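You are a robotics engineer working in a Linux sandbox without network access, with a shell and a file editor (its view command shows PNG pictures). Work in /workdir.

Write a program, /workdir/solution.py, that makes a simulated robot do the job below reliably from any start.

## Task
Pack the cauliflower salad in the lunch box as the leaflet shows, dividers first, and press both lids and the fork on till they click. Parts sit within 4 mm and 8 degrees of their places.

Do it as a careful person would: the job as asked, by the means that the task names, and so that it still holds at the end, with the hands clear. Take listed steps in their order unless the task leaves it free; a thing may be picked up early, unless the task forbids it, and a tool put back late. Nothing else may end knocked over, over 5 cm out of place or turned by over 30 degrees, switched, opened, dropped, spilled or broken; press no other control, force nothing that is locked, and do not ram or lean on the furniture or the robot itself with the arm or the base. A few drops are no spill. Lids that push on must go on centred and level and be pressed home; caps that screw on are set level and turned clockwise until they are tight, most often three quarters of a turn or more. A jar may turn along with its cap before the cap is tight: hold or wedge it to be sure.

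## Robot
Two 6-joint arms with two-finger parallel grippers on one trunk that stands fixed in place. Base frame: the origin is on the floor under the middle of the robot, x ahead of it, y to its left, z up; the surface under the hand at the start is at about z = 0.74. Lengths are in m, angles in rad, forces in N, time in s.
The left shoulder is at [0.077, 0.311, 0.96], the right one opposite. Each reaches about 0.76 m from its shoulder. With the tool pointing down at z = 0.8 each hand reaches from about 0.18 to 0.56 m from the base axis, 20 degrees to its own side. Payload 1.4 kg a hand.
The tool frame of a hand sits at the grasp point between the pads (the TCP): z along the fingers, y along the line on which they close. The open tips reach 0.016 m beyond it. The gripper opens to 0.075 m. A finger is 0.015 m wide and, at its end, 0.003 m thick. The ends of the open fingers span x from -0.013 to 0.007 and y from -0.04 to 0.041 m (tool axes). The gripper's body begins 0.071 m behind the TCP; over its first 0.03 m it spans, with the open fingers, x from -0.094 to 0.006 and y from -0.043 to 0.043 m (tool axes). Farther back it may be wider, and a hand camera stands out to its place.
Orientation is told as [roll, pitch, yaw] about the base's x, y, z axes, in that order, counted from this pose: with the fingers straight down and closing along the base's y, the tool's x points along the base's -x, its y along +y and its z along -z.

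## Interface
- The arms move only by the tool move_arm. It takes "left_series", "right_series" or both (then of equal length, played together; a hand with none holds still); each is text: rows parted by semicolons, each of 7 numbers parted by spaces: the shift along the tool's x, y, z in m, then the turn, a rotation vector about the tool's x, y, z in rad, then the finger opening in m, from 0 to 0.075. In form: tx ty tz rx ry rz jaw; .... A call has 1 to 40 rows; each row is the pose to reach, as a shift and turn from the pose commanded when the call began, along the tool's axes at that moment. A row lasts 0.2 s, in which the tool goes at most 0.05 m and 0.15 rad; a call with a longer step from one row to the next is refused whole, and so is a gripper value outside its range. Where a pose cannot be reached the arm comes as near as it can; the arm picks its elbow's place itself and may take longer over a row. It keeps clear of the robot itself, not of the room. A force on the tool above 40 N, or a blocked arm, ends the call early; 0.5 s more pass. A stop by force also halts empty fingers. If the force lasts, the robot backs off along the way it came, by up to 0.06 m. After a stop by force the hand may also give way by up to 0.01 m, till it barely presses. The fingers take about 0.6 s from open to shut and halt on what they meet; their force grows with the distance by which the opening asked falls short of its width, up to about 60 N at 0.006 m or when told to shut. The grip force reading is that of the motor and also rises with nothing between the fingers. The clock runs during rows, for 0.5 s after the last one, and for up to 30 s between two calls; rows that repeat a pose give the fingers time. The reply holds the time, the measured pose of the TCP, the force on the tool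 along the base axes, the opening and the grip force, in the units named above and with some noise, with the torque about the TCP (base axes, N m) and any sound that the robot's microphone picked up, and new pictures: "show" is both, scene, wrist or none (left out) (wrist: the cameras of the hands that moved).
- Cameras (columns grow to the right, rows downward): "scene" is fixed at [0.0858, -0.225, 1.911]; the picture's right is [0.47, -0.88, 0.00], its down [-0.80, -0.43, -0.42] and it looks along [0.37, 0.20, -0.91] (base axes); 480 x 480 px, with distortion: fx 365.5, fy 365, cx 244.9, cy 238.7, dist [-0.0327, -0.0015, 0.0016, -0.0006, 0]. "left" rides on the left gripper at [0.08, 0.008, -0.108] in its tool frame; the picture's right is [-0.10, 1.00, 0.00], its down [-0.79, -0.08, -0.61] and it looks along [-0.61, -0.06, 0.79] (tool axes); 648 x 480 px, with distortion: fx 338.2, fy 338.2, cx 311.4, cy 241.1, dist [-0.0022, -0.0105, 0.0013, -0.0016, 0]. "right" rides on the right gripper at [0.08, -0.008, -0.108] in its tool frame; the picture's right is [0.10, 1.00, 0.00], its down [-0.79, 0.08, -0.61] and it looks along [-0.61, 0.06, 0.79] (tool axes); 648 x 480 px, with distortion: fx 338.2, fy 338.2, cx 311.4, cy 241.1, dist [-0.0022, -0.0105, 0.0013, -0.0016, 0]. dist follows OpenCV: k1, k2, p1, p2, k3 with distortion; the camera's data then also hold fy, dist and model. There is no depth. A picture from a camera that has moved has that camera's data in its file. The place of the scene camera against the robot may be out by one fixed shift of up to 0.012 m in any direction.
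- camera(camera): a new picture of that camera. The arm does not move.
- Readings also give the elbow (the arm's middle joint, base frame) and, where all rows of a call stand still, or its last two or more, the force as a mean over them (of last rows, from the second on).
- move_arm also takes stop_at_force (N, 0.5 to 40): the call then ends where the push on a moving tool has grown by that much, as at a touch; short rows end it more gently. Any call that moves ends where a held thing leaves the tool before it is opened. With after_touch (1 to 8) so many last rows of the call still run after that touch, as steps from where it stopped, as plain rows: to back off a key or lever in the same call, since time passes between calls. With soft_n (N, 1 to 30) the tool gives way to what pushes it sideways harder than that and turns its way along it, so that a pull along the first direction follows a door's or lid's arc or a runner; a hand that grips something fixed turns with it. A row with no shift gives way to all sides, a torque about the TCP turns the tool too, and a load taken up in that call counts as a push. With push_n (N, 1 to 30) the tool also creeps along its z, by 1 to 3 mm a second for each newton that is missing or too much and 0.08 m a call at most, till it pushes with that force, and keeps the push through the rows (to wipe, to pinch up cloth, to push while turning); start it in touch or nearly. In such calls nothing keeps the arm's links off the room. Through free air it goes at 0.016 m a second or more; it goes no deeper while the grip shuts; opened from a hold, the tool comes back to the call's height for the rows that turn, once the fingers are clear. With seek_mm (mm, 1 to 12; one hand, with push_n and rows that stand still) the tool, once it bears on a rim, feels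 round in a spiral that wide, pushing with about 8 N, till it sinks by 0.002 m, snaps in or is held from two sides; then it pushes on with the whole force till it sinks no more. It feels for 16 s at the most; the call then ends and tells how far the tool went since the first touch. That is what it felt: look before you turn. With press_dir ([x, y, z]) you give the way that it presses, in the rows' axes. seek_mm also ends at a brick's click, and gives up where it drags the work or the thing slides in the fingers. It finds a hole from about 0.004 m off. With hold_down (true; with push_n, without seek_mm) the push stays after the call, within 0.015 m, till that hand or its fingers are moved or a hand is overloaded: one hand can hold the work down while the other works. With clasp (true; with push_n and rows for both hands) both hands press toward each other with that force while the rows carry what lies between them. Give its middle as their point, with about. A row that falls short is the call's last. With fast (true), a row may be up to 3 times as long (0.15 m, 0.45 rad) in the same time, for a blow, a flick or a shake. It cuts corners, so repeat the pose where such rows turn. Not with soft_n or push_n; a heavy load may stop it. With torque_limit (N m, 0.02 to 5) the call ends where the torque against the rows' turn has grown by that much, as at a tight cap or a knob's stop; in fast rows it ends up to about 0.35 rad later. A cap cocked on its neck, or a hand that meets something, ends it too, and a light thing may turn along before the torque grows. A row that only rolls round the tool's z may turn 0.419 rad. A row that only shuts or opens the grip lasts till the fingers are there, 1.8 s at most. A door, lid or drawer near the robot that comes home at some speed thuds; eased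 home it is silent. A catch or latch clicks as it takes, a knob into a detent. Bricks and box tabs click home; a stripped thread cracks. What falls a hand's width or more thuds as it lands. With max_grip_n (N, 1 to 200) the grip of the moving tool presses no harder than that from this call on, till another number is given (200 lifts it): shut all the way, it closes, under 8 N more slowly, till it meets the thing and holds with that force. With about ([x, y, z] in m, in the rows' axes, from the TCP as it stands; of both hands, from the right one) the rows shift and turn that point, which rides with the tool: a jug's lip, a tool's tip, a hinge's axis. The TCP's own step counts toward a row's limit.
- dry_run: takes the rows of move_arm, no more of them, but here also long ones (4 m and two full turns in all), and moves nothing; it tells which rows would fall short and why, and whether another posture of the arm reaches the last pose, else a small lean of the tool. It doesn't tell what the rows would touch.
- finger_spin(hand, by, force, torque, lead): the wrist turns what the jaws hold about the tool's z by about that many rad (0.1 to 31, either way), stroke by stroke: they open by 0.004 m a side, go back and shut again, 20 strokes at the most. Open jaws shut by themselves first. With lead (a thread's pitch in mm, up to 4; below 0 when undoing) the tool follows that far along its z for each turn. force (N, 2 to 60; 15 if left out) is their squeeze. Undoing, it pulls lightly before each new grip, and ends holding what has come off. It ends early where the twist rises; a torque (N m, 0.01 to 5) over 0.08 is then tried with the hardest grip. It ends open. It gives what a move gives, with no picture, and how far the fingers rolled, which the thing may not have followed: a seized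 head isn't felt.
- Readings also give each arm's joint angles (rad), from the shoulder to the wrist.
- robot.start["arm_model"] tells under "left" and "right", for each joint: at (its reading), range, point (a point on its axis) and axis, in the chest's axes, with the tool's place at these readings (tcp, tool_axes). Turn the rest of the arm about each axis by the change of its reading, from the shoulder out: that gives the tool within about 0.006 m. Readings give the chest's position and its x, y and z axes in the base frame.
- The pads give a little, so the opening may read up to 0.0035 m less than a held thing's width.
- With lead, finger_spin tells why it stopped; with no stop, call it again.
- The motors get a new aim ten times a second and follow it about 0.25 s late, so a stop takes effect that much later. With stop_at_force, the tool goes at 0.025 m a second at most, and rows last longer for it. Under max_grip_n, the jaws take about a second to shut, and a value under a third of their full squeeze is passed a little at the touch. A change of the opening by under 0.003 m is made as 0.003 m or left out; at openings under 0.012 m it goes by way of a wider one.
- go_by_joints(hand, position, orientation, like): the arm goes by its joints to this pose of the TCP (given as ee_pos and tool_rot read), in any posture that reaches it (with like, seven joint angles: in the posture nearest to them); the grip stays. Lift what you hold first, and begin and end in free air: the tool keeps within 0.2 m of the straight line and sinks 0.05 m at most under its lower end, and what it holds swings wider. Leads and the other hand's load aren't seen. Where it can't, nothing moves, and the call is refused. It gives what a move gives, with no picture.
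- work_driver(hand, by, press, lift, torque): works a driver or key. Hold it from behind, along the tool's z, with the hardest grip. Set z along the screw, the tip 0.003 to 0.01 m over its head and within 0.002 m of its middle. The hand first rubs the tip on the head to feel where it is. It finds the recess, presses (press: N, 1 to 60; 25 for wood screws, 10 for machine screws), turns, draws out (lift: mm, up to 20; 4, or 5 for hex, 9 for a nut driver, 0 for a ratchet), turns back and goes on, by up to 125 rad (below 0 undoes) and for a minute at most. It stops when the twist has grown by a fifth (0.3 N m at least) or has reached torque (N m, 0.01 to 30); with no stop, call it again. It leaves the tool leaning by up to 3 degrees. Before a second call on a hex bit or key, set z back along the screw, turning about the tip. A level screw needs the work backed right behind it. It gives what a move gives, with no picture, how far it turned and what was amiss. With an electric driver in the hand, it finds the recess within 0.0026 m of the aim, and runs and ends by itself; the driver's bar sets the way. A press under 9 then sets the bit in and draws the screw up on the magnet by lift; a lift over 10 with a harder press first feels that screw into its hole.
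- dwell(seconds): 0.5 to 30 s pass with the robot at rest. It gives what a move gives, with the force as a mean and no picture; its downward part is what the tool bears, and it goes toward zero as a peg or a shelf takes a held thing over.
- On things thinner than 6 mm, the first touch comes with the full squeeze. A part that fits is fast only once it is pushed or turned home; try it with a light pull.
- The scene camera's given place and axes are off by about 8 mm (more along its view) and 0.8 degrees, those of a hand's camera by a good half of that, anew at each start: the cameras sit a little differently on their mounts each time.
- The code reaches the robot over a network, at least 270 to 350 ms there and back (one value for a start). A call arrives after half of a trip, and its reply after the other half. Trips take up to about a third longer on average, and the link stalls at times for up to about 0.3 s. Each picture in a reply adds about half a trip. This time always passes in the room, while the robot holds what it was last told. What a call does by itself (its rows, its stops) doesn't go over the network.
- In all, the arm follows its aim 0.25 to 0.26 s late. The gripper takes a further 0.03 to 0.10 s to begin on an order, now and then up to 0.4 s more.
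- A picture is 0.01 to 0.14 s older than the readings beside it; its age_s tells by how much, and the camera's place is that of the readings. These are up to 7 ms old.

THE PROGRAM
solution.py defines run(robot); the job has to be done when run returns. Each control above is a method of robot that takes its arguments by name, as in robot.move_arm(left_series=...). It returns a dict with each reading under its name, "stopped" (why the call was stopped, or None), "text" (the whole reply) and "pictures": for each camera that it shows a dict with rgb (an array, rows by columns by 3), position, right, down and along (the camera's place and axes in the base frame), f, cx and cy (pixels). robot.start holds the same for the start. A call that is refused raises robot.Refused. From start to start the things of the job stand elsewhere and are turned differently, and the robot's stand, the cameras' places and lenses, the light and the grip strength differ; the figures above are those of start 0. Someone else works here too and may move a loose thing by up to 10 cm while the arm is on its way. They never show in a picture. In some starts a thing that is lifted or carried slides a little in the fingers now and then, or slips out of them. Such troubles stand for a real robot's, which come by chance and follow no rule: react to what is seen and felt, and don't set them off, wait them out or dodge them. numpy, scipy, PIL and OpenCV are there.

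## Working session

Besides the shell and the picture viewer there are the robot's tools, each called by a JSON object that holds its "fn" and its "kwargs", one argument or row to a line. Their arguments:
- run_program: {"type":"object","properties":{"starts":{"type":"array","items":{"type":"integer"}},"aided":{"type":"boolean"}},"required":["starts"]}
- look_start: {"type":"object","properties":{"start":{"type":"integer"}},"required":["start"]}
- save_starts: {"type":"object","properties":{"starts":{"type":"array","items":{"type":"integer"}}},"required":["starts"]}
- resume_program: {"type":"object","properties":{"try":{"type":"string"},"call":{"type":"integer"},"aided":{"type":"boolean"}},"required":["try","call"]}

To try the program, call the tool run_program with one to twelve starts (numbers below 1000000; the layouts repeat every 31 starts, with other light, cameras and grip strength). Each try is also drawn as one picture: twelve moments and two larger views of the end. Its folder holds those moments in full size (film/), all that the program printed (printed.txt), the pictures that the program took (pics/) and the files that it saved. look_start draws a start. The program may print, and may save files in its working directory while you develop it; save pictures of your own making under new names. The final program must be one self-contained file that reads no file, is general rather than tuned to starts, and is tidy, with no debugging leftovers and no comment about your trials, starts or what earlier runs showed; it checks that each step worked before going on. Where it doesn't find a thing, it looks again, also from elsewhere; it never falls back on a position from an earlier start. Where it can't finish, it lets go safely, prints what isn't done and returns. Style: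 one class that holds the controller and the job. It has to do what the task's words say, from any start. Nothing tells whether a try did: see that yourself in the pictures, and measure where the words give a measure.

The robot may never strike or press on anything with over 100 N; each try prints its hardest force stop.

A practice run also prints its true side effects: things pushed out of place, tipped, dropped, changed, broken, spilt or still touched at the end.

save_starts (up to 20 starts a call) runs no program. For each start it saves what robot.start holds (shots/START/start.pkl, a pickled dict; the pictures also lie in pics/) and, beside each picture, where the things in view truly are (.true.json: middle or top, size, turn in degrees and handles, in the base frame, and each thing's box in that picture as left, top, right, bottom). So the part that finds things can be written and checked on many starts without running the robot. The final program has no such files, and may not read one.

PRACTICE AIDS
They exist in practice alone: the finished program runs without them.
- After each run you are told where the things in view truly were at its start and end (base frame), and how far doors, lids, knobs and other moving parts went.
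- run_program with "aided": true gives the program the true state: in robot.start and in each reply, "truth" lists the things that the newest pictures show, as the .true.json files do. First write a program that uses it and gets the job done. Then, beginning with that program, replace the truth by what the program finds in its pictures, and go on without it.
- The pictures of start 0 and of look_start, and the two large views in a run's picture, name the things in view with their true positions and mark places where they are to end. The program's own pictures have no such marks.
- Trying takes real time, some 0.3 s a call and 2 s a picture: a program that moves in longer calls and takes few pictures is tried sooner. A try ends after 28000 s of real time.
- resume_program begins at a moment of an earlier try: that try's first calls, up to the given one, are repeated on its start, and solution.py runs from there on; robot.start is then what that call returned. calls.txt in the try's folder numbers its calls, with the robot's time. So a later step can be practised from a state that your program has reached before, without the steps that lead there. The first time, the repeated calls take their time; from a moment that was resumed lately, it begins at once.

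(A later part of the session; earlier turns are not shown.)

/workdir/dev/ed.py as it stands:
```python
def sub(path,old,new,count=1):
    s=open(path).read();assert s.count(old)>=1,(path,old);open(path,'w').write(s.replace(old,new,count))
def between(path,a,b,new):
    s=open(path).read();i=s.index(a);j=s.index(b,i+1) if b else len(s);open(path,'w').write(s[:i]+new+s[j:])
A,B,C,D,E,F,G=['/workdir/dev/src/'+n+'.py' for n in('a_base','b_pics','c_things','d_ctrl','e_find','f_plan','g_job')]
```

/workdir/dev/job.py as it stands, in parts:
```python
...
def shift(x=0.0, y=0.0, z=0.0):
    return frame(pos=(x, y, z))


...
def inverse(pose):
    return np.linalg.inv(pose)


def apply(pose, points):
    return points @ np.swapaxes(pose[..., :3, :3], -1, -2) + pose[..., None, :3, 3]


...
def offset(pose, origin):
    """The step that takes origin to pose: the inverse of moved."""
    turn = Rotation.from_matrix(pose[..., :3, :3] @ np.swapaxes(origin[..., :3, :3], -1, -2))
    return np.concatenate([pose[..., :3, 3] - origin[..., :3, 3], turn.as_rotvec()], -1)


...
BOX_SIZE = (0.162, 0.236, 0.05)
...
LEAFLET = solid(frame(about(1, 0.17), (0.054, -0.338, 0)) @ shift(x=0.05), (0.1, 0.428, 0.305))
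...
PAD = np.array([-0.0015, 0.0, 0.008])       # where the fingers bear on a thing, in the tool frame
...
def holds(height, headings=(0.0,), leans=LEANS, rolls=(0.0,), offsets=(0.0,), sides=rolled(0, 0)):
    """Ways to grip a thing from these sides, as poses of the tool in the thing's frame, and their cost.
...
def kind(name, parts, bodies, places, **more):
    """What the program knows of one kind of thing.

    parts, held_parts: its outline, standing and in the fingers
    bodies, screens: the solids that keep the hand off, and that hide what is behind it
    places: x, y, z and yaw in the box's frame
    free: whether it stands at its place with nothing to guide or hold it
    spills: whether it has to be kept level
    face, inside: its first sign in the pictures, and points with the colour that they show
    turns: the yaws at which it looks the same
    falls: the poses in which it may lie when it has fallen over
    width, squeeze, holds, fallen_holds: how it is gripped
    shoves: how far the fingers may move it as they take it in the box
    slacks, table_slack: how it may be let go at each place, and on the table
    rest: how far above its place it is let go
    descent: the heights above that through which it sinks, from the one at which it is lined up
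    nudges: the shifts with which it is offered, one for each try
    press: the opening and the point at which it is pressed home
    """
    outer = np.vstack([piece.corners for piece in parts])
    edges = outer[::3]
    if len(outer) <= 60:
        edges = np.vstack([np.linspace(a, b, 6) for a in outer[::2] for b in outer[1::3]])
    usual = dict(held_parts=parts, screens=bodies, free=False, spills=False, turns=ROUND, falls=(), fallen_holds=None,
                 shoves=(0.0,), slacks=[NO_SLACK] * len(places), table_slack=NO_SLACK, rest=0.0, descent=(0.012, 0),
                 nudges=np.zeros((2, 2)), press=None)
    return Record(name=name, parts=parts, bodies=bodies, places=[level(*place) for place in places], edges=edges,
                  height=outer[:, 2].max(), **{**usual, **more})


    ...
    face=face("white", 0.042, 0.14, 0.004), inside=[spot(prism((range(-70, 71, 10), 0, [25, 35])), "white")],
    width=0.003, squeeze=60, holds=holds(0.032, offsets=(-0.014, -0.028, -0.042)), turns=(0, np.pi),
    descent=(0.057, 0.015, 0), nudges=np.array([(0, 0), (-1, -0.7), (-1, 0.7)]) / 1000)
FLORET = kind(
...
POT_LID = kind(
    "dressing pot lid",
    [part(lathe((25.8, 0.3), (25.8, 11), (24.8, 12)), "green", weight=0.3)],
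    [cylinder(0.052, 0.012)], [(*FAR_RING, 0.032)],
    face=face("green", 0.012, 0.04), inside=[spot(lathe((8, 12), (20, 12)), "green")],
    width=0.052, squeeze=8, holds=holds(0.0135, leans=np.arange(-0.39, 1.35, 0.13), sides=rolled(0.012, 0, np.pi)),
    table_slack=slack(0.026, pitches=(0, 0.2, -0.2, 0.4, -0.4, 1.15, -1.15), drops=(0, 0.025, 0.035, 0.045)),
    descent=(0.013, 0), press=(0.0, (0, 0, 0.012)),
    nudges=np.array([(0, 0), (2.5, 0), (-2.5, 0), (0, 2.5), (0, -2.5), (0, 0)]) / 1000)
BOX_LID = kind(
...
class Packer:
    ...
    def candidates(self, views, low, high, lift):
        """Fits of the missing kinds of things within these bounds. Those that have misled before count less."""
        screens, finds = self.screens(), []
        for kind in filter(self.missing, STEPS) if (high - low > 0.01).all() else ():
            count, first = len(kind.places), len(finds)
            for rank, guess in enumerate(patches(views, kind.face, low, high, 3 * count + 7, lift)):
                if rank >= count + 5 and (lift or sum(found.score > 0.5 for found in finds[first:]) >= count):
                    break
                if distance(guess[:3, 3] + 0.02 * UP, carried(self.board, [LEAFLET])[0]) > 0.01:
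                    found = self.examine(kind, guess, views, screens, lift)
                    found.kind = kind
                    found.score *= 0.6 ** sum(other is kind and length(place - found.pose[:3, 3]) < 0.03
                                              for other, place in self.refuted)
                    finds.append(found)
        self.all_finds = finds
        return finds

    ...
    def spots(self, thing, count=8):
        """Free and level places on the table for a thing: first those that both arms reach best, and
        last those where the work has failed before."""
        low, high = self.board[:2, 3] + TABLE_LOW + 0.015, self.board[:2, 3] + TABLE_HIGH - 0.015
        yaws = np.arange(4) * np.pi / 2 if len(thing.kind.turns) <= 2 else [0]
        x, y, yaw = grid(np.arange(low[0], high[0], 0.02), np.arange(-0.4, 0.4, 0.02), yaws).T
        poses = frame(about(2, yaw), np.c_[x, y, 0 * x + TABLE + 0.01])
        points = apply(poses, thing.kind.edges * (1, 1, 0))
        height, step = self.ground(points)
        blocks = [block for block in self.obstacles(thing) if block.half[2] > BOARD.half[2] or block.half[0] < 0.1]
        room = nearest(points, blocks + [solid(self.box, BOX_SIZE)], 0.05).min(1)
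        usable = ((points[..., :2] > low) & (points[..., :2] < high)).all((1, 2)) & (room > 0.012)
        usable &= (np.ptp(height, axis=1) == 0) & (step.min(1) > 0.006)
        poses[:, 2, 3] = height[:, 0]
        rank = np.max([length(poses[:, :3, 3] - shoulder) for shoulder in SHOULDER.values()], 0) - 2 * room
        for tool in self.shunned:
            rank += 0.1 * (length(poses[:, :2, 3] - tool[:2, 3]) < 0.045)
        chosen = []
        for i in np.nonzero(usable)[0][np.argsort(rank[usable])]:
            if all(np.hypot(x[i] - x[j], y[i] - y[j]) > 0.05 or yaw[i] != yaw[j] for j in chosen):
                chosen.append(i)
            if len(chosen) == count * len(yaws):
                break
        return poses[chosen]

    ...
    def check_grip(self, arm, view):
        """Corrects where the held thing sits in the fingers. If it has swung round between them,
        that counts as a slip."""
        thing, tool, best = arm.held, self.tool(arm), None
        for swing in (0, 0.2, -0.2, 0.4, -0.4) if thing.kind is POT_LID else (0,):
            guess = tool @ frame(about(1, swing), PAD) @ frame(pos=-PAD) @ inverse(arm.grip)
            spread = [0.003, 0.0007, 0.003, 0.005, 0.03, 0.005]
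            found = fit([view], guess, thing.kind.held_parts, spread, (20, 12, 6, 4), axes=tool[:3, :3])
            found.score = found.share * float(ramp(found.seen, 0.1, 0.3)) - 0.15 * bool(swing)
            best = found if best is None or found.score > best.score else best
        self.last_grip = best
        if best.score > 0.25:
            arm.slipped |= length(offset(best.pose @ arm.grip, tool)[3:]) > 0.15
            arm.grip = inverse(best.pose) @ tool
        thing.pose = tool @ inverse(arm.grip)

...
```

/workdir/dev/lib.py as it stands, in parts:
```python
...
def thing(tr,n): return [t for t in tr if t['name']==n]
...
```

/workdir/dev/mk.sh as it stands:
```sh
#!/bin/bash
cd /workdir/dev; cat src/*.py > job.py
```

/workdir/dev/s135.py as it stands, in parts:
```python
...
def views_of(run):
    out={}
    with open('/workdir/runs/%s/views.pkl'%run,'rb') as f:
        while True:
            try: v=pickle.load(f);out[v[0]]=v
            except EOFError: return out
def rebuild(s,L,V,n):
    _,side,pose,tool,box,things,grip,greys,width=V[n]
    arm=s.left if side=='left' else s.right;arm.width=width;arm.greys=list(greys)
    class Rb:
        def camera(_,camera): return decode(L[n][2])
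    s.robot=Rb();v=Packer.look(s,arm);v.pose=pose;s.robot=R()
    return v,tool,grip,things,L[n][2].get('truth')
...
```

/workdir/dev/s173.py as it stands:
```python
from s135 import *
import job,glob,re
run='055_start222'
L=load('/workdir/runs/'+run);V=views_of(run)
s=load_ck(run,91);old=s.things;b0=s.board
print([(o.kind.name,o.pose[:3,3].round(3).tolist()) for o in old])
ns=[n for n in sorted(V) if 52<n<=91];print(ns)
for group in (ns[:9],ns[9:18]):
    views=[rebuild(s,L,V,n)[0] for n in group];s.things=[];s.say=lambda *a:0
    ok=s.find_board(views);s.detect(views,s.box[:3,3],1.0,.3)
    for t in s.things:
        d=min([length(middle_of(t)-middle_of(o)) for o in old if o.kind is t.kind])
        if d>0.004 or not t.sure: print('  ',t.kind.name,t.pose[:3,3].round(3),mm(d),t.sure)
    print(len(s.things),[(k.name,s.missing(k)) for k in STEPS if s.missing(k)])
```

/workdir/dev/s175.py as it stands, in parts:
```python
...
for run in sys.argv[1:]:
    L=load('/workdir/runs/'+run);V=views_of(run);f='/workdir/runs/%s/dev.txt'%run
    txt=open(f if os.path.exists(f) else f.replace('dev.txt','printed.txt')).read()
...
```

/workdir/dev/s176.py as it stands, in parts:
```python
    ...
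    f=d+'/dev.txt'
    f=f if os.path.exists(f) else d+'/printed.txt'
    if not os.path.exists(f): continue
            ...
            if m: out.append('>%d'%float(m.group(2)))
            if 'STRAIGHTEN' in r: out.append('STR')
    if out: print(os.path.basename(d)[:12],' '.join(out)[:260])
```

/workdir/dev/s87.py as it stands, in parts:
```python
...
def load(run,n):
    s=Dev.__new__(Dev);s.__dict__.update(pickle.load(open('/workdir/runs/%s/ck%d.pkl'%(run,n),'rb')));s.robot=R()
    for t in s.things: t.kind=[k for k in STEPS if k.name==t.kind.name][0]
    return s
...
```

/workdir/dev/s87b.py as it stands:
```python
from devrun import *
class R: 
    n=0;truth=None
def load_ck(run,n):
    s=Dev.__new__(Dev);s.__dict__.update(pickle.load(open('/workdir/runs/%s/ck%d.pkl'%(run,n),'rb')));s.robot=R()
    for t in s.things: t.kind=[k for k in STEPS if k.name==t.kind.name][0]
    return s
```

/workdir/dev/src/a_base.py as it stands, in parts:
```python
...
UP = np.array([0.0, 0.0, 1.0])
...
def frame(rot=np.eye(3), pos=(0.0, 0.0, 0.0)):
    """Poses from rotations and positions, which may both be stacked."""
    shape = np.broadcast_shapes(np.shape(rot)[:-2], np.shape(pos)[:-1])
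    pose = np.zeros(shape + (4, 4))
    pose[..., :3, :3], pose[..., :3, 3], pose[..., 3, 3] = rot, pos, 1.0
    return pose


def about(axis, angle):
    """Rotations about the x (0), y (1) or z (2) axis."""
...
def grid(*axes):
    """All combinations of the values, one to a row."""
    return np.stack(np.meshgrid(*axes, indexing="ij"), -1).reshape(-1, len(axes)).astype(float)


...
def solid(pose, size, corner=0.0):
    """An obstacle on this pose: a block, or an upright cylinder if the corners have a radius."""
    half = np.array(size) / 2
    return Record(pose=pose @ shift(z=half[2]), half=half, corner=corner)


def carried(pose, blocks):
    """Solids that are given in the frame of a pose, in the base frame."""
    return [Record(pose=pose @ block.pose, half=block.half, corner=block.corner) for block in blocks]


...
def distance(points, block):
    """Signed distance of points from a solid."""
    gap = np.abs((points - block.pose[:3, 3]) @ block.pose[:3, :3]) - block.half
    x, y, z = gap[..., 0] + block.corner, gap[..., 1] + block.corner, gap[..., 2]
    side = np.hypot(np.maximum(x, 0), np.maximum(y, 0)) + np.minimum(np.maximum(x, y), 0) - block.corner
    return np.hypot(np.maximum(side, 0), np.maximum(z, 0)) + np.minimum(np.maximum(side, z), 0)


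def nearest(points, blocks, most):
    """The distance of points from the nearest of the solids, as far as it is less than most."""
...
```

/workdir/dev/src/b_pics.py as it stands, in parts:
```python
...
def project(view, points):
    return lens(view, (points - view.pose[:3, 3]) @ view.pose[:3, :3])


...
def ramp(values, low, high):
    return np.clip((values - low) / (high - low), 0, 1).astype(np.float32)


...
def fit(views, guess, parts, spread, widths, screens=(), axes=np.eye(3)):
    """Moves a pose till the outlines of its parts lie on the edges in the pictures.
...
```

View /workdir/dev/a.png

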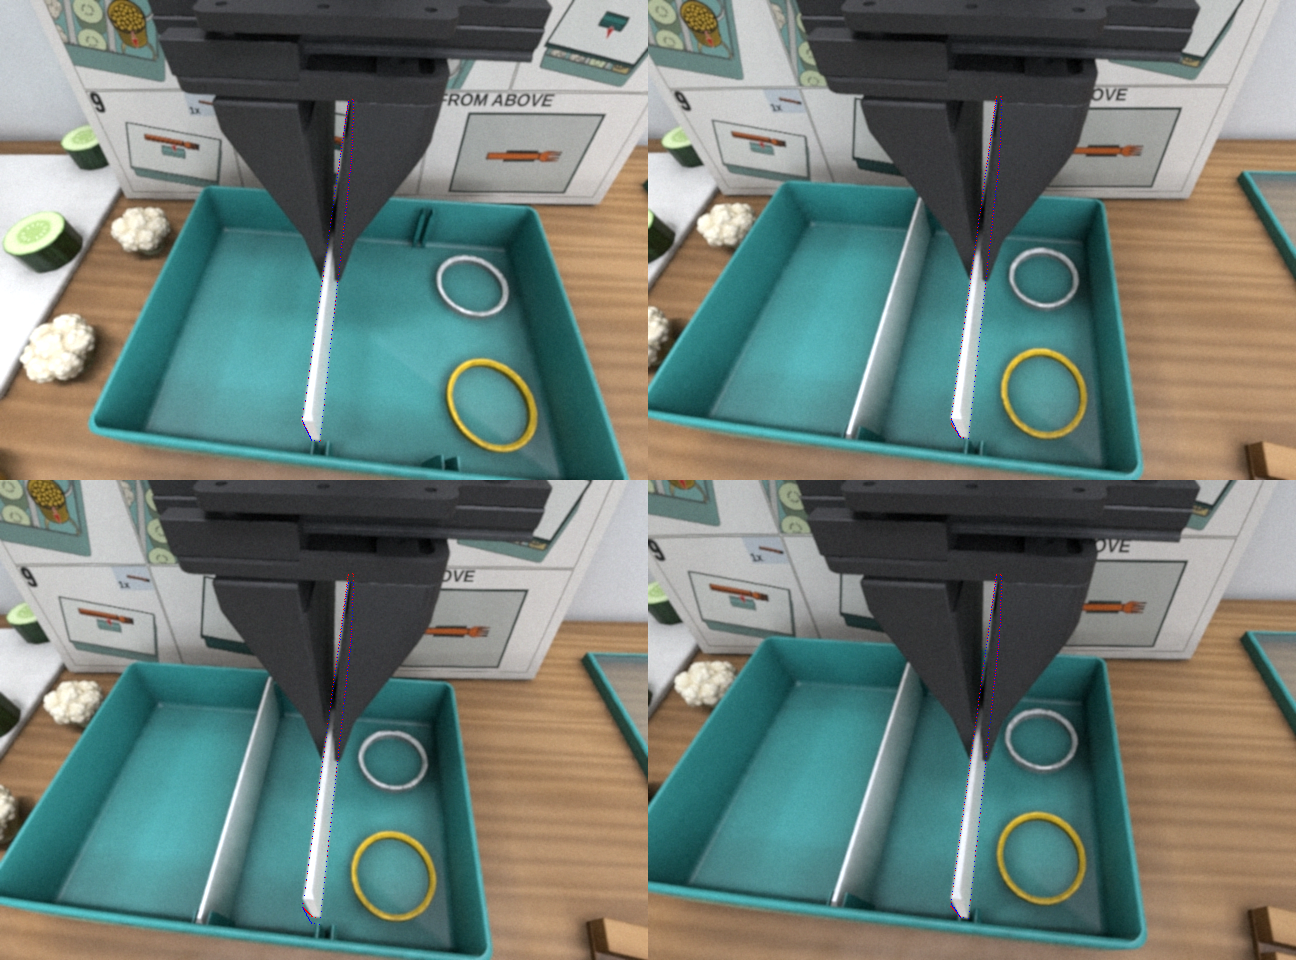

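```bash
cd /workdir/dev; cat > s178.py <<'E'
from s135 import *
import re,glob
run=sys.argv[1];L=load('/workdir/runs/'+run);V=views_of(run)
ns=[int(n) for n in sys.argv[2:]]
ck=max(int(re.search(r'ck(\d+)',f).group(1)) for f in glob.glob('/workdir/runs/%s/ck*.pkl'%run) if int(re.search(r'ck(\d+)',f).group(1))<ns[0])
s=load_ck(run,ck);ims=[]
for n in ns:
    v,tool,grip,things,T=rebuild(s,L,V,n);im=np.ascontiguousarray(np.clip(v.image,0,255).astype(np.uint8))
    guess=tool@inverse(grip);Z=8
    big=cv2.resize(im[395:455,285:345],None,fx=Z,fy=Z,interpolation=cv2.INTER_CUBIC)
    poses=[(guess,(0,0,0))]
    for sp in (0.03,0.004):
        f=fit([v],guess,DIVIDER.held_parts,[0.003,0.0007,0.003,0.005,sp,0.005],(20,12,6,4),axes=tool[:3,:3]);poses.append((f.pose,(255,0,0) if sp>.01 else (0,0,255)))
    for P,c in poses:
        for u in project(v,apply(P,PLATE)): cv2.circle(big,tuple(np.int32(np.rint((u-(285,395)+.5)*Z))),2,c,-1)
    ims.append(big)
cv2.imwrite('a.png',np.hstack(ims)[...,::-1])
E
OMP_NUM_THREADS=1 python s178.py 056_start228 89 127 162; grep -n "def fit" -A62 src/b_pics.py
```

```text
191:def fit(views, guess, parts, spread, widths, screens=(), axes=np.eye(3)):
192-    """Moves a pose till the outlines of its parts lie on the edges in the pictures.
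193-
194-    spread is the uncertainty of the guess along and about the axes, widths are the search widths in
195-    pixels, and screens are solids that may hide the thing. Also tells how much of the outline was
196-    in view, as a part (seen) and in points (visible), and the share of that which was matched.
197-    """
198-    root = np.kron(np.eye(2), axes) / spread
199-    pose, prior = guess, root @ root.T
200-    for width in widths:
201-        marks = [edge_marks(view, pose, piece, width, screens) for view in views for piece in parts]
202-        visible = sum(mark.visible for mark in marks)
203-        seen = visible / max(sum(mark.wanted for mark in marks), 1)
204-        if sum(len(mark.own) for mark in marks) < 6:
205-            return Record(pose=guess, information=prior, share=0.0, seen=seen, visible=visible)
206-        merit = np.concatenate([mark.merit for mark in marks])
207-        trust = np.concatenate([mark.merit * mark.weight for mark in marks]) ** 2
208-        scale, firm = np.concatenate([mark.scale for mark in marks]), prior * (10 if width > 10 else 1)
209-        for _ in range(4):
210-            misses, rows = [], []
211-            for mark in marks:
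212-                points = apply(pose, mark.own)
213-                along = (project(mark.view, points + np.eye(4, 3)[:, None] * 1e-5) - mark.edges) * mark.normals
214-                slope = (along[:3] - along[3]).sum(-1).T / 1e-5
215-                misses.append(along[3].sum(-1))
216-                rows.append(np.c_[slope, np.cross(points - pose[:3, 3], slope)])
217-            misses, rows = np.concatenate(misses), np.vstack(rows)
218-            weights = trust / (scale ** 2 + misses ** 2)
219-            information = rows.T @ (rows * weights[:, None]) + firm
220-            pose = moved(pose, -np.linalg.solve(information, rows.T @ (weights * misses) + firm @ offset(pose, guess)))
221-    share = merit[np.abs(misses) < 2.5 * scale].sum() / visible
222-    return Record(pose=pose, information=information, share=share, seen=seen, visible=visible)
223-
224-
225-def spot(points, name, poor=0.1, good=0.5, behind=()):
226-    """Points within a thing, the colour that they show, and what share of it is poor or good."""
227-    return Record(points=points, colour=name, poor=poor, good=good, behind=behind)
228-
229-
230-def filling(views, pose, area, screens, lenient):
231-    """How well the pictures show the colour of a spot, from 0 to 1. If lenient, glare counts as hidden."""
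232-    points = apply(pose, area.points)
233-    count = len(points) / 8
234-    total = count * (0.25 * area.poor + 0.75 * area.good)
235-    for view in views:
236-        pixels = project(view, points)
237-        free = sample(view.gripper, pixels, outside=1.0).ravel() < 0.5
238-        shown, light = sample(colour(view, area.colour), pixels).ravel(), sample(view.image, pixels)[:, 0]
239-        if lenient:
240-            free &= (shown > 0.5) | (light.min(1) < 0.85 * view.ceiling) & (light.max(1) < 0.97 * view.ceiling)
241-        for block in list(screens) + carried(pose, area.behind):
242-            free &= ~blocked(view.pose[:3, 3], points, block)
243-        total, count = total + shown[free].sum(), count + free.sum()
244-    return float(ramp(total / count, area.poor, area.good))
245-
246-
247-def hollow(views, pose):
248-    """Whether the pot's lid shows its open side at the top of this pose. The wall inside its rim is
249-    then much darker than the rim."""
250-    shades = [1.0]
251-    for view in views:
252-        rim, wall = (project(view, apply(pose, ring(radius, 0.012))) for radius in (0.024, 0.0205))
253-        free = sample(view.gripper, rim, outside=1.0) + sample(view.gripper, wall, outside=1.0) == 0
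```

View /workdir/dev/a.png

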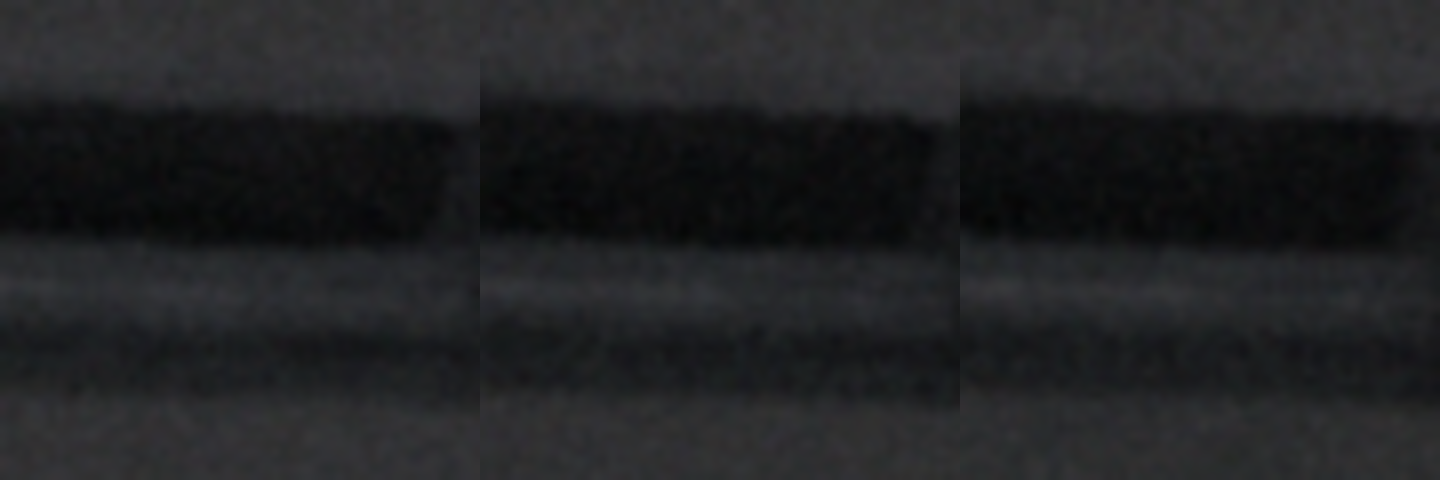

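```bash
cd /workdir/dev; sed -i 's/im\[395:455,285:345\]/im[25:85,303:363]/; s/(285,395)/(303,25)/' s178.py; OMP_NUM_THREADS=1 python s178.py 056_start228 89 127 162
```

```text
(no output)
```

View /workdir/dev/a.png

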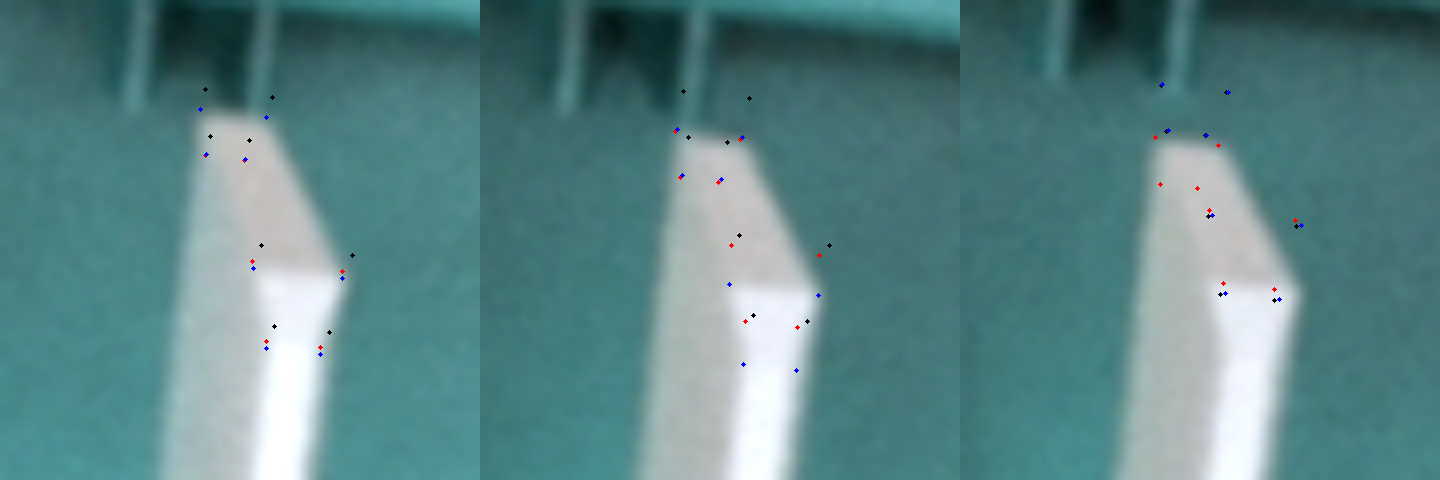

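```bash
cd /workdir/dev; cat > s179.py <<'E'
from s135 import *
import re,glob
for run in sys.argv[1:]:
    f='/workdir/runs/%s/dev.txt'%run;f=f if os.path.exists(f) else f.replace('dev.txt','printed.txt')
    ns=[];on=False;first=False
    for r in open(f):
        if 'PICK ' in r and 'FAILED' not in r: on='divider' in r;first=True
        if 'STRAIGHTEN' in r: first=True
        if on and first and 'grip sc' in r: ns.append(int(r.split()[0]));first=False
    if not ns: continue
    L=load('/workdir/runs/'+run);V=views_of(run)
    ck=max(c for c in [int(re.search(r'ck(\d+)',f).group(1)) for f in glob.glob('/workdir/runs/%s/ck*.pkl'%run)] if c<ns[0])
    s=load_ck(run,ck);out=[]
    for n in ns[:4]:
        v,tool,grip,things,T=rebuild(s,L,V,n)
        def go(sp,xs):
            F=[]
            for x in xs:
                f=fit([v],tool@shift(x=x)@inverse(grip),DIVIDER.held_parts,[0.003,0.0007,0.003,0.005,sp,0.005],(20,12,6,4),axes=tool[:3,:3]);f.score=f.share-.01*bool(x);F.append(f)
            f=max(F,key=lambda f:f.score);d=offset(inverse(tool)@f.pose,inverse(grip))
            return '%.2f x%.1f z%.1f p%.1f'%(f.share,d[0]*1e3,d[2]*1e3,np.degrees(d[4]))
        xs=(0,.0025,-.0025)
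        print(run[:12],n,'old',go(.03,(0,)),'| tight',go(.004,xs),'| free',go(.03,xs),flush=True)
E
R=$(cd ../runs; ls -d 055_* 056_* 052_start160 052_start65 053_start65 054_start167); A=$(echo $R | cut -d' ' -f1-11); B=$(echo $R | cut -d' ' -f12-); (OMP_NUM_THREADS=1 python s179.py $A > o1.txt 2>&1 &  OMP_NUM_THREADS=1 python s179.py $B > o2.txt 2>&1; wait); cat o1.txt o2.txt
```

```text
052_start160 87 old 0.89 x1.7 z0.8 p0.6 | tight 0.89 x1.6 z0.7 p0.0 | free 0.89 x1.7 z0.8 p0.6
052_start160 119 old 0.92 x-0.1 z0.3 p-0.0 | tight 0.92 x-0.1 z0.4 p-0.0 | free 0.92 x-0.1 z0.3 p-0.0
052_start160 163 old 0.78 x0.9 z-1.6 p-0.7 | tight 0.71 x1.0 z-1.2 p-0.1 | free 0.78 x0.9 z-1.6 p-0.7
052_start65 89 old 0.90 x0.1 z0.4 p-0.0 | tight 0.91 x0.1 z0.4 p0.0 | free 0.90 x0.1 z0.4 p-0.0
052_start65 119 old 0.91 x1.6 z0.2 p0.0 | tight 0.91 x1.6 z0.2 p0.0 | free 0.91 x1.6 z0.2 p0.0
052_start65 157 old 0.93 x1.8 z-1.2 p-0.3 | tight 0.93 x1.8 z-1.0 p-0.1 | free 0.93 x1.8 z-1.2 p-0.3
053_start65 89 old 0.85 x-0.2 z0.2 p-1.5 | tight 0.90 x-0.0 z0.5 p-0.0 | free 0.90 x-0.1 z0.5 p-0.1
053_start65 120 old 0.91 x1.3 z0.2 p-0.0 | tight 0.91 x1.3 z0.1 p0.0 | free 0.91 x1.3 z0.2 p-0.0
054_start167 85 old 0.92 x-1.6 z0.4 p-0.1 | tight 0.91 x-1.5 z0.7 p-0.0 | free 0.92 x-1.6 z0.4 p-0.1
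054_start167 119 old 0.92 x0.9 z-0.8 p1.1 | tight 0.91 x0.5 z-3.0 p0.1 | free 0.92 x0.9 z-0.8 p1.1
055_start162 85 old 0.96 x-0.1 z-0.0 p-0.0 | tight 0.96 x-0.1 z-0.0 p-0.0 | free 0.96 x-0.1 z-0.0 p-0.0
055_start162 118 old 0.92 x-1.1 z0.7 p-0.1 | tight 0.92 x-1.1 z0.9 p-0.0 | free 0.92 x-1.1 z0.7 p-0.1
055_start171 89 old 0.84 x0.2 z-0.5 p0.1 | tight 0.85 x0.2 z-0.9 p0.0 | free 0.86 x0.7 z-0.7 p0.5
055_start171 126 old 0.92 x-0.3 z0.5 p-0.6 | tight 0.92 x0.1 z1.8 p-0.0 | free 0.92 x-0.3 z0.5 p-0.6
055_start217 89 old 0.91 x1.2 z-0.1 p1.0 | tight 0.89 x0.9 z-0.1 p0.0 | free 0.91 x1.2 z-0.1 p1.0
055_start217 123 old 0.91 x0.2 z-0.2 p-0.4 | tight 0.91 x0.3 z0.3 p-0.1 | free 0.91 x0.2 z-0.2 p-0.4
055_start219 85 old 0.90 x-1.4 z0.7 p-0.5 | tight 0.90 x-1.3 z1.8 p-0.0 | free 0.90 x-1.4 z0.7 p-0.5
055_start219 114 old 0.92 x-0.0 z-0.2 p0.0 | tight 0.92 x-0.0 z-0.3 p0.0 | free 0.92 x-0.0 z-0.2 p0.0
055_start222 107 old 0.92 x0.1 z-0.0 p0.0 | tight 0.92 x0.1 z-0.1 p0.0 | free 0.92 x0.1 z-0.0 p0.0
055_start222 136 old 0.92 x0.5 z-0.2 p-0.0 | tight 0.92 x0.5 z-0.1 p-0.0 | free 0.92 x0.5 z-0.2 p-0.0
055_start226 86 old 0.05 x-0.4 z0.3 p-0.0 | tight 0.13 x4.7 z0.2 p0.1 | free 0.16 x5.9 z0.4 p1.5
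055_start226 124 old 0.90 x-0.0 z0.2 p-0.1 | tight 0.90 x-0.0 z0.5 p-0.0 | free 0.90 x-0.0 z0.2 p-0.1
055_start226 156 old 0.07 x-0.8 z0.3 p-0.0 | tight 0.11 x4.0 z0.5 p-0.0 | free 0.11 x3.9 z0.6 p-0.9
055_start226 196 old 0.08 x-1.0 z0.2 p0.0 | tight 0.08 x-1.0 z0.2 p0.0 | free 0.08 x-1.0 z0.2 p0.0
056_start171 89 old 0.87 x1.6 z-0.4 p0.2 | tight 0.87 x1.4 z-0.5 p0.0 | free 0.87 x1.6 z-0.4 p0.2
056_start171 141 old 0.87 x2.1 z-1.0 p-0.1 | tight 0.87 x2.2 z-1.0 p-0.0 | free 0.87 x2.1 z-1.0 p-0.1
056_start171 172 old 0.90 x-0.2 z0.2 p-0.4 | tight 0.91 x-0.0 z1.2 p-0.0 | free 0.90 x-0.2 z0.2 p-0.4
056_start218 87 old 0.87 x-0.5 z-0.2 p0.0 | tight 0.87 x-0.5 z-0.2 p0.0 | free 0.87 x-0.5 z-0.2 p0.0
056_start218 119 old 0.92 x0.1 z-0.3 p-0.0 | tight 0.92 x0.0 z-0.1 p-0.0 | free 0.92 x0.1 z-0.3 p-0.0
056_start220 86 old 0.92 x-0.5 z0.3 p-0.0 | tight 0.92 x-0.5 z0.4 p-0.0 | free 0.92 x-0.5 z0.3 p-0.0
056_start220 113 old 0.92 x-0.4 z0.3 p0.0 | tight 0.92 x-0.4 z0.3 p0.0 | free 0.92 x-0.4 z0.3 p0.0
056_start221 88 old 0.92 x-0.2 z-0.3 p0.5 | tight 0.92 x-0.3 z-0.7 p0.0 | free 0.92 x-0.2 z-0.3 p0.5
056_start221 123 old 0.89 x0.0 z-0.3 p-1.0 | tight 0.85 x0.2 z-0.1 p-0.1 | free 0.90 x0.1 z-0.7 p-1.0
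056_start223 125 old 0.92 x-1.0 z-0.1 p0.1 | tight 0.91 x-1.0 z-0.3 p0.0 | free 0.92 x-1.0 z-0.1 p0.1
056_start223 158 old 0.89 x-1.1 z-0.4 p0.2 | tight 0.89 x-1.2 z-0.6 p0.0 | free 0.89 x-1.1 z-0.4 p0.2
056_start224 89 old 0.82 x0.4 z0.2 p-0.4 | tight 0.83 x0.7 z0.4 p-0.0 | free 0.82 x0.4 z0.2 p-0.4
056_start224 121 old 0.92 x0.2 z0.6 p-0.5 | tight 0.90 x0.5 z1.8 p-0.0 | free 0.92 x0.2 z0.6 p-0.5
056_start225 88 old 0.91 x-0.3 z0.3 p0.0 | tight 0.91 x-0.3 z0.2 p0.0 | free 0.91 x-0.3 z0.3 p0.0
056_start225 120 old 0.92 x0.6 z0.2 p-0.1 | tight 0.92 x0.6 z0.4 p-0.0 | free 0.92 x0.6 z0.2 p-0.1
056_start226 90 old 0.88 x-0.4 z0.2 p-0.4 | tight 0.89 x-0.4 z0.3 p-0.0 | free 0.89 x-0.5 z0.4 p-0.5
056_start226 118 old 0.90 x-0.2 z-0.1 p0.3 | tight 0.90 x-0.2 z-0.3 p0.0 | free 0.90 x-0.2 z-0.1 p0.3
056_start227 91 old 0.91 x0.2 z-0.3 p-0.1 | tight 0.91 x0.2 z0.1 p-0.0 | free 0.91 x0.2 z-0.3 p-0.1
056_start227 128 old 0.89 x0.3 z0.2 p-0.5 | tight 0.90 x0.4 z0.6 p-0.0 | free 0.89 x0.3 z0.2 p-0.5
056_start228 89 old 0.90 x-0.9 z0.6 p-0.4 | tight 0.90 x-0.9 z1.0 p-0.0 | free 0.90 x-0.9 z0.6 p-0.4
056_start228 127 old 0.87 x-1.9 z0.1 p-1.8 | tight 0.90 x-1.6 z0.5 p-0.0 | free 0.90 x-1.8 z0.4 p-0.3
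056_start228 162 old 0.83 x-2.4 z-1.2 p-3.2 | tight 0.91 x-2.0 z-0.4 p-0.1 | free 0.90 x-2.1 z-0.9 p-0.4
056_start228 200 old 0.83 x-2.3 z-0.9 p-3.0 | tight 0.90 x-2.0 z-0.1 p-0.0 | free 0.90 x-2.0 z-0.3 p-0.3
056_start230 88 old 0.92 x0.6 z0.9 p0.6 | tight 0.92 x0.5 z0.6 p0.0 | free 0.92 x0.6 z0.9 p0.6
056_start230 121 old 0.92 x-0.8 z0.6 p-0.7 | tight 0.92 x-0.7 z1.7 p-0.1 | free 0.92 x-0.8 z0.6 p-0.7
056_start233 90 old 0.88 x-1.0 z1.1 p-0.3 | tight 0.91 x-1.0 z4.1 p-0.1 | free 0.91 x-1.7 z1.6 p-1.2
056_start233 121 old 0.92 x0.3 z1.3 p-1.0 | tight 0.89 x0.8 z3.1 p-0.1 | free 0.92 x0.3 z1.3 p-1.0
```

```bash
cd /workdir/dev; cp -r src src_bak21; cat > e_.py <<'E'
from ed import *
sub(F,'''        for swing in (0, 0.2, -0.2, 0.4, -0.4) if thing.kind is POT_LID else (0,):
            guess = tool @ frame(about(1, swing), PAD) @ frame(pos=-PAD) @ inverse(arm.grip)
            spread = [0.003, 0.0007, 0.003, 0.005, 0.03, 0.005]
''','''        for slide, swing in [(0, 0), *thing.kind.slips]:
            guess = tool @ frame(about(1, swing), PAD + (slide, 0, 0)) @ frame(pos=-PAD) @ inverse(arm.grip)
            spread = [0.003, 0.0007, 0.003, 0.005, 0.03, 0.005]
''')
sub(F,'''float(ramp(found.seen, 0.1, 0.3)) - 0.15 * bool(swing)''','''float(ramp(found.seen, 0.1, 0.3)) - 0.15 * bool(swing) - 4 * abs(slide)''')
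sub(F,'''        room = nearest(points, blocks + [solid(self.box, BOX_SIZE)], 0.05).min(1)
''','''        blocks += [solid(self.box, BOX_SIZE), *carried(self.board, thing.kind.decoys)]
        room = nearest(points, blocks, 0.05).min(1)
''')
sub(E,'''                if distance(guess[:3, 3] + 0.02 * UP, carried(self.board, [LEAFLET])[0]) > 0.01:
''','''                if all(distance(guess[:3, 3] + 0.02 * UP, decoy) > 0.01 for decoy in carried(self.board, kind.decoys)):
''')
sub(C,'''    turns: the yaws at which it looks the same
''','''    decoys: solids, from the board, in which other things look like it
    turns: the yaws at which it looks the same
''')
sub(C,'''    shoves: how far''','''    slips: how far it may have slid and swung between the fingers
    shoves: how far''')
sub(C,'''nudges=np.zeros((2, 2)), press=None)''','''nudges=np.zeros((2, 2)), press=None, slips=(), decoys=[LEAFLET])''')
sub(C,'''    width=0.003, squeeze=60, holds=holds(0.032, offsets=(-0.014, -0.028, -0.042)), turns=(0, np.pi),
''','''    decoys=[LEAFLET, solid(np.eye(4), (0.26, 0.26, 0.1))], turns=(0, np.pi),
    width=0.003, squeeze=60, holds=holds(0.032, offsets=(-0.014, -0.028, -0.042)), slips=grid((0.0025, -0.0025), [0]),
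''')
sub(C,'''    descent=(0.013, 0), press=(0.0, (0, 0, 0.012)),
''','''    slips=grid([0], (0.2, -0.2, 0.4, -0.4)), descent=(0.013, 0), press=(0.0, (0, 0, 0.012)),
''')
E
python e_.py; ./mk.sh; grep -n "def grid" -A4 src/a_base.py; grep -n "def carried" -A4 src/a_base.py;  grep -n "def nearest" -A14 src/a_base.py; OMP_NUM_THREADS=1 python s173.py; grep -n "out of reach\|PUT FAILED" ../runs/056_start22[1578]/dev.txt ../runs/056_start218/dev.txt ../runs/056_start171/dev.txt | cut -c1-230
```

```text
91:def grid(*axes):
92-    """All combinations of the values, one to a row."""
93-    return np.stack(np.meshgrid(*axes, indexing="ij"), -1).reshape(-1, len(axes)).astype(float)
94-
95-
136:def carried(pose, blocks):
137-    """Solids that are given in the frame of a pose, in the base frame."""
138-    return [Record(pose=pose @ block.pose, half=block.half, corner=block.corner) for block in blocks]
139-
140-
160:def nearest(points, blocks, most):
161-    """The distance of points from the nearest of the solids, as far as it is less than most."""
162-    least = np.full(points.shape[:-1], float(most))
163-    low, high = points.reshape(-1, 3).min(0, initial=9), points.reshape(-1, 3).max(0, initial=-9)
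164-    for block in blocks:
165-        middle, extent = block.pose[:3, 3], np.abs(block.pose[:3, :3]) @ block.half + most
166-        if (middle + extent > low).all() and (middle - extent < high).all():
167-            near = np.abs(points[..., 2] - middle[2]) < extent[2]
168-            near &= np.abs(points[..., 1] - middle[1]) < extent[1]
169-            near &= np.abs(points[..., 0] - middle[0]) < extent[0]
170-            least[near] = np.minimum(least[near], distance(points[near], block))
171-    return least
172-
173-
174-def blocked(eye, points, block):
[('lunch box lid', [0.51, -0.488, 0.737]), ('divider', [0.303, -0.335, 0.745]), ('divider', [0.347, -0.327, 0.745]), ('dressing pot', [0.32, 0.22, 0.74]), ('cucumber chunk', [0.402, 0.064, 0.74]), ('corn cup', [0.311, 0.004, 0.74]), ('cucumber chunk', [0.321, 0.436, 0.741]), ('floret', [0.486, 0.096, 0.741]), ('fork', [0.309, -0.16, 0.74]), ('cucumber chunk', [0.403, 0.221, 0.747]), ('floret', [0.607, 0.268, 0.747]), ('floret', [0.499, 0.259, 0.747]), ('floret', [0.587, 0.35, 0.747]), ('dressing pot lid', [0.325, 0.324, 0.74]), ('floret', [0.569, 0.43, 0.74]), ('floret', [0.436, 0.432, 0.74])]
[54, 56, 58, 60, 62, 65, 67, 69, 71, 74, 76, 78, 80, 82, 85, 87, 89, 91]
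15 [('floret', 1)]
16 []
../runs/056_start221/dev.txt:41:   ! 202 move_arm ["left hand out of reach, approached as far as the arm can: row 1 (row 1: the arm can't take that pose from this posture; short by 0.0 m and 0.052 rad)"]
../runs/056_start221/dev.txt:45:221   PUT FAILED
../runs/056_start221/dev.txt:77:   ! 344 move_arm ["left hand out of reach, approached as far as the arm can: row 1 (row 1: the arm can't take that pose from this posture; short by 0.0 m and 0.07 rad)"]
../runs/056_start225/dev.txt:149:611   PUT FAILED
../runs/056_start225/dev.txt:154:633   PUT FAILED
../runs/056_start225/dev.txt:165:685   PUT FAILED
../runs/056_start227/dev.txt:49:   ! 252 move_arm ["left hand out of reach, approached as far as the arm can: row 1 (row 1: the arm can't take that pose from this posture; short by 0.0 m and 0.07 rad)"]
../runs/056_start228/dev.txt:25:144   PUT FAILED
../runs/056_start228/dev.txt:38:182   PUT FAILED
../runs/056_start228/dev.txt:57:246   PUT FAILED
../runs/056_start228/dev.txt:68:280   PUT FAILED
../runs/056_start228/dev.txt:83:325   PUT FAILED
../runs/056_start228/dev.txt:96:363   PUT FAILED
../runs/056_start228/dev.txt:111:406   PUT FAILED
../runs/056_start228/dev.txt:114:416   PUT FAILED
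../runs/056_start228/dev.txt:117:424   PUT FAILED
../runs/056_start228/dev.txt:118:424   PUT FAILED
../runs/056_start228/dev.txt:119:424   PUT FAILED
../runs/056_start228/dev.txt:120:424   PUT FAILED
../runs/056_start228/dev.txt:121:424   PUT FAILED
../runs/056_start228/dev.txt:122:424   PUT FAILED
../runs/056_start228/dev.txt:123:424   PUT FAILED
../runs/056_start218/dev.txt:49:238   PUT FAILED
../runs/056_start218/dev.txt:50:238   PUT FAILED
../runs/056_start171/dev.txt:18:123   PUT FAILED
../runs/056_start171/dev.txt:165:691   PUT FAILED
../runs/056_start171/dev.txt:166:691   PUT FAILED
```

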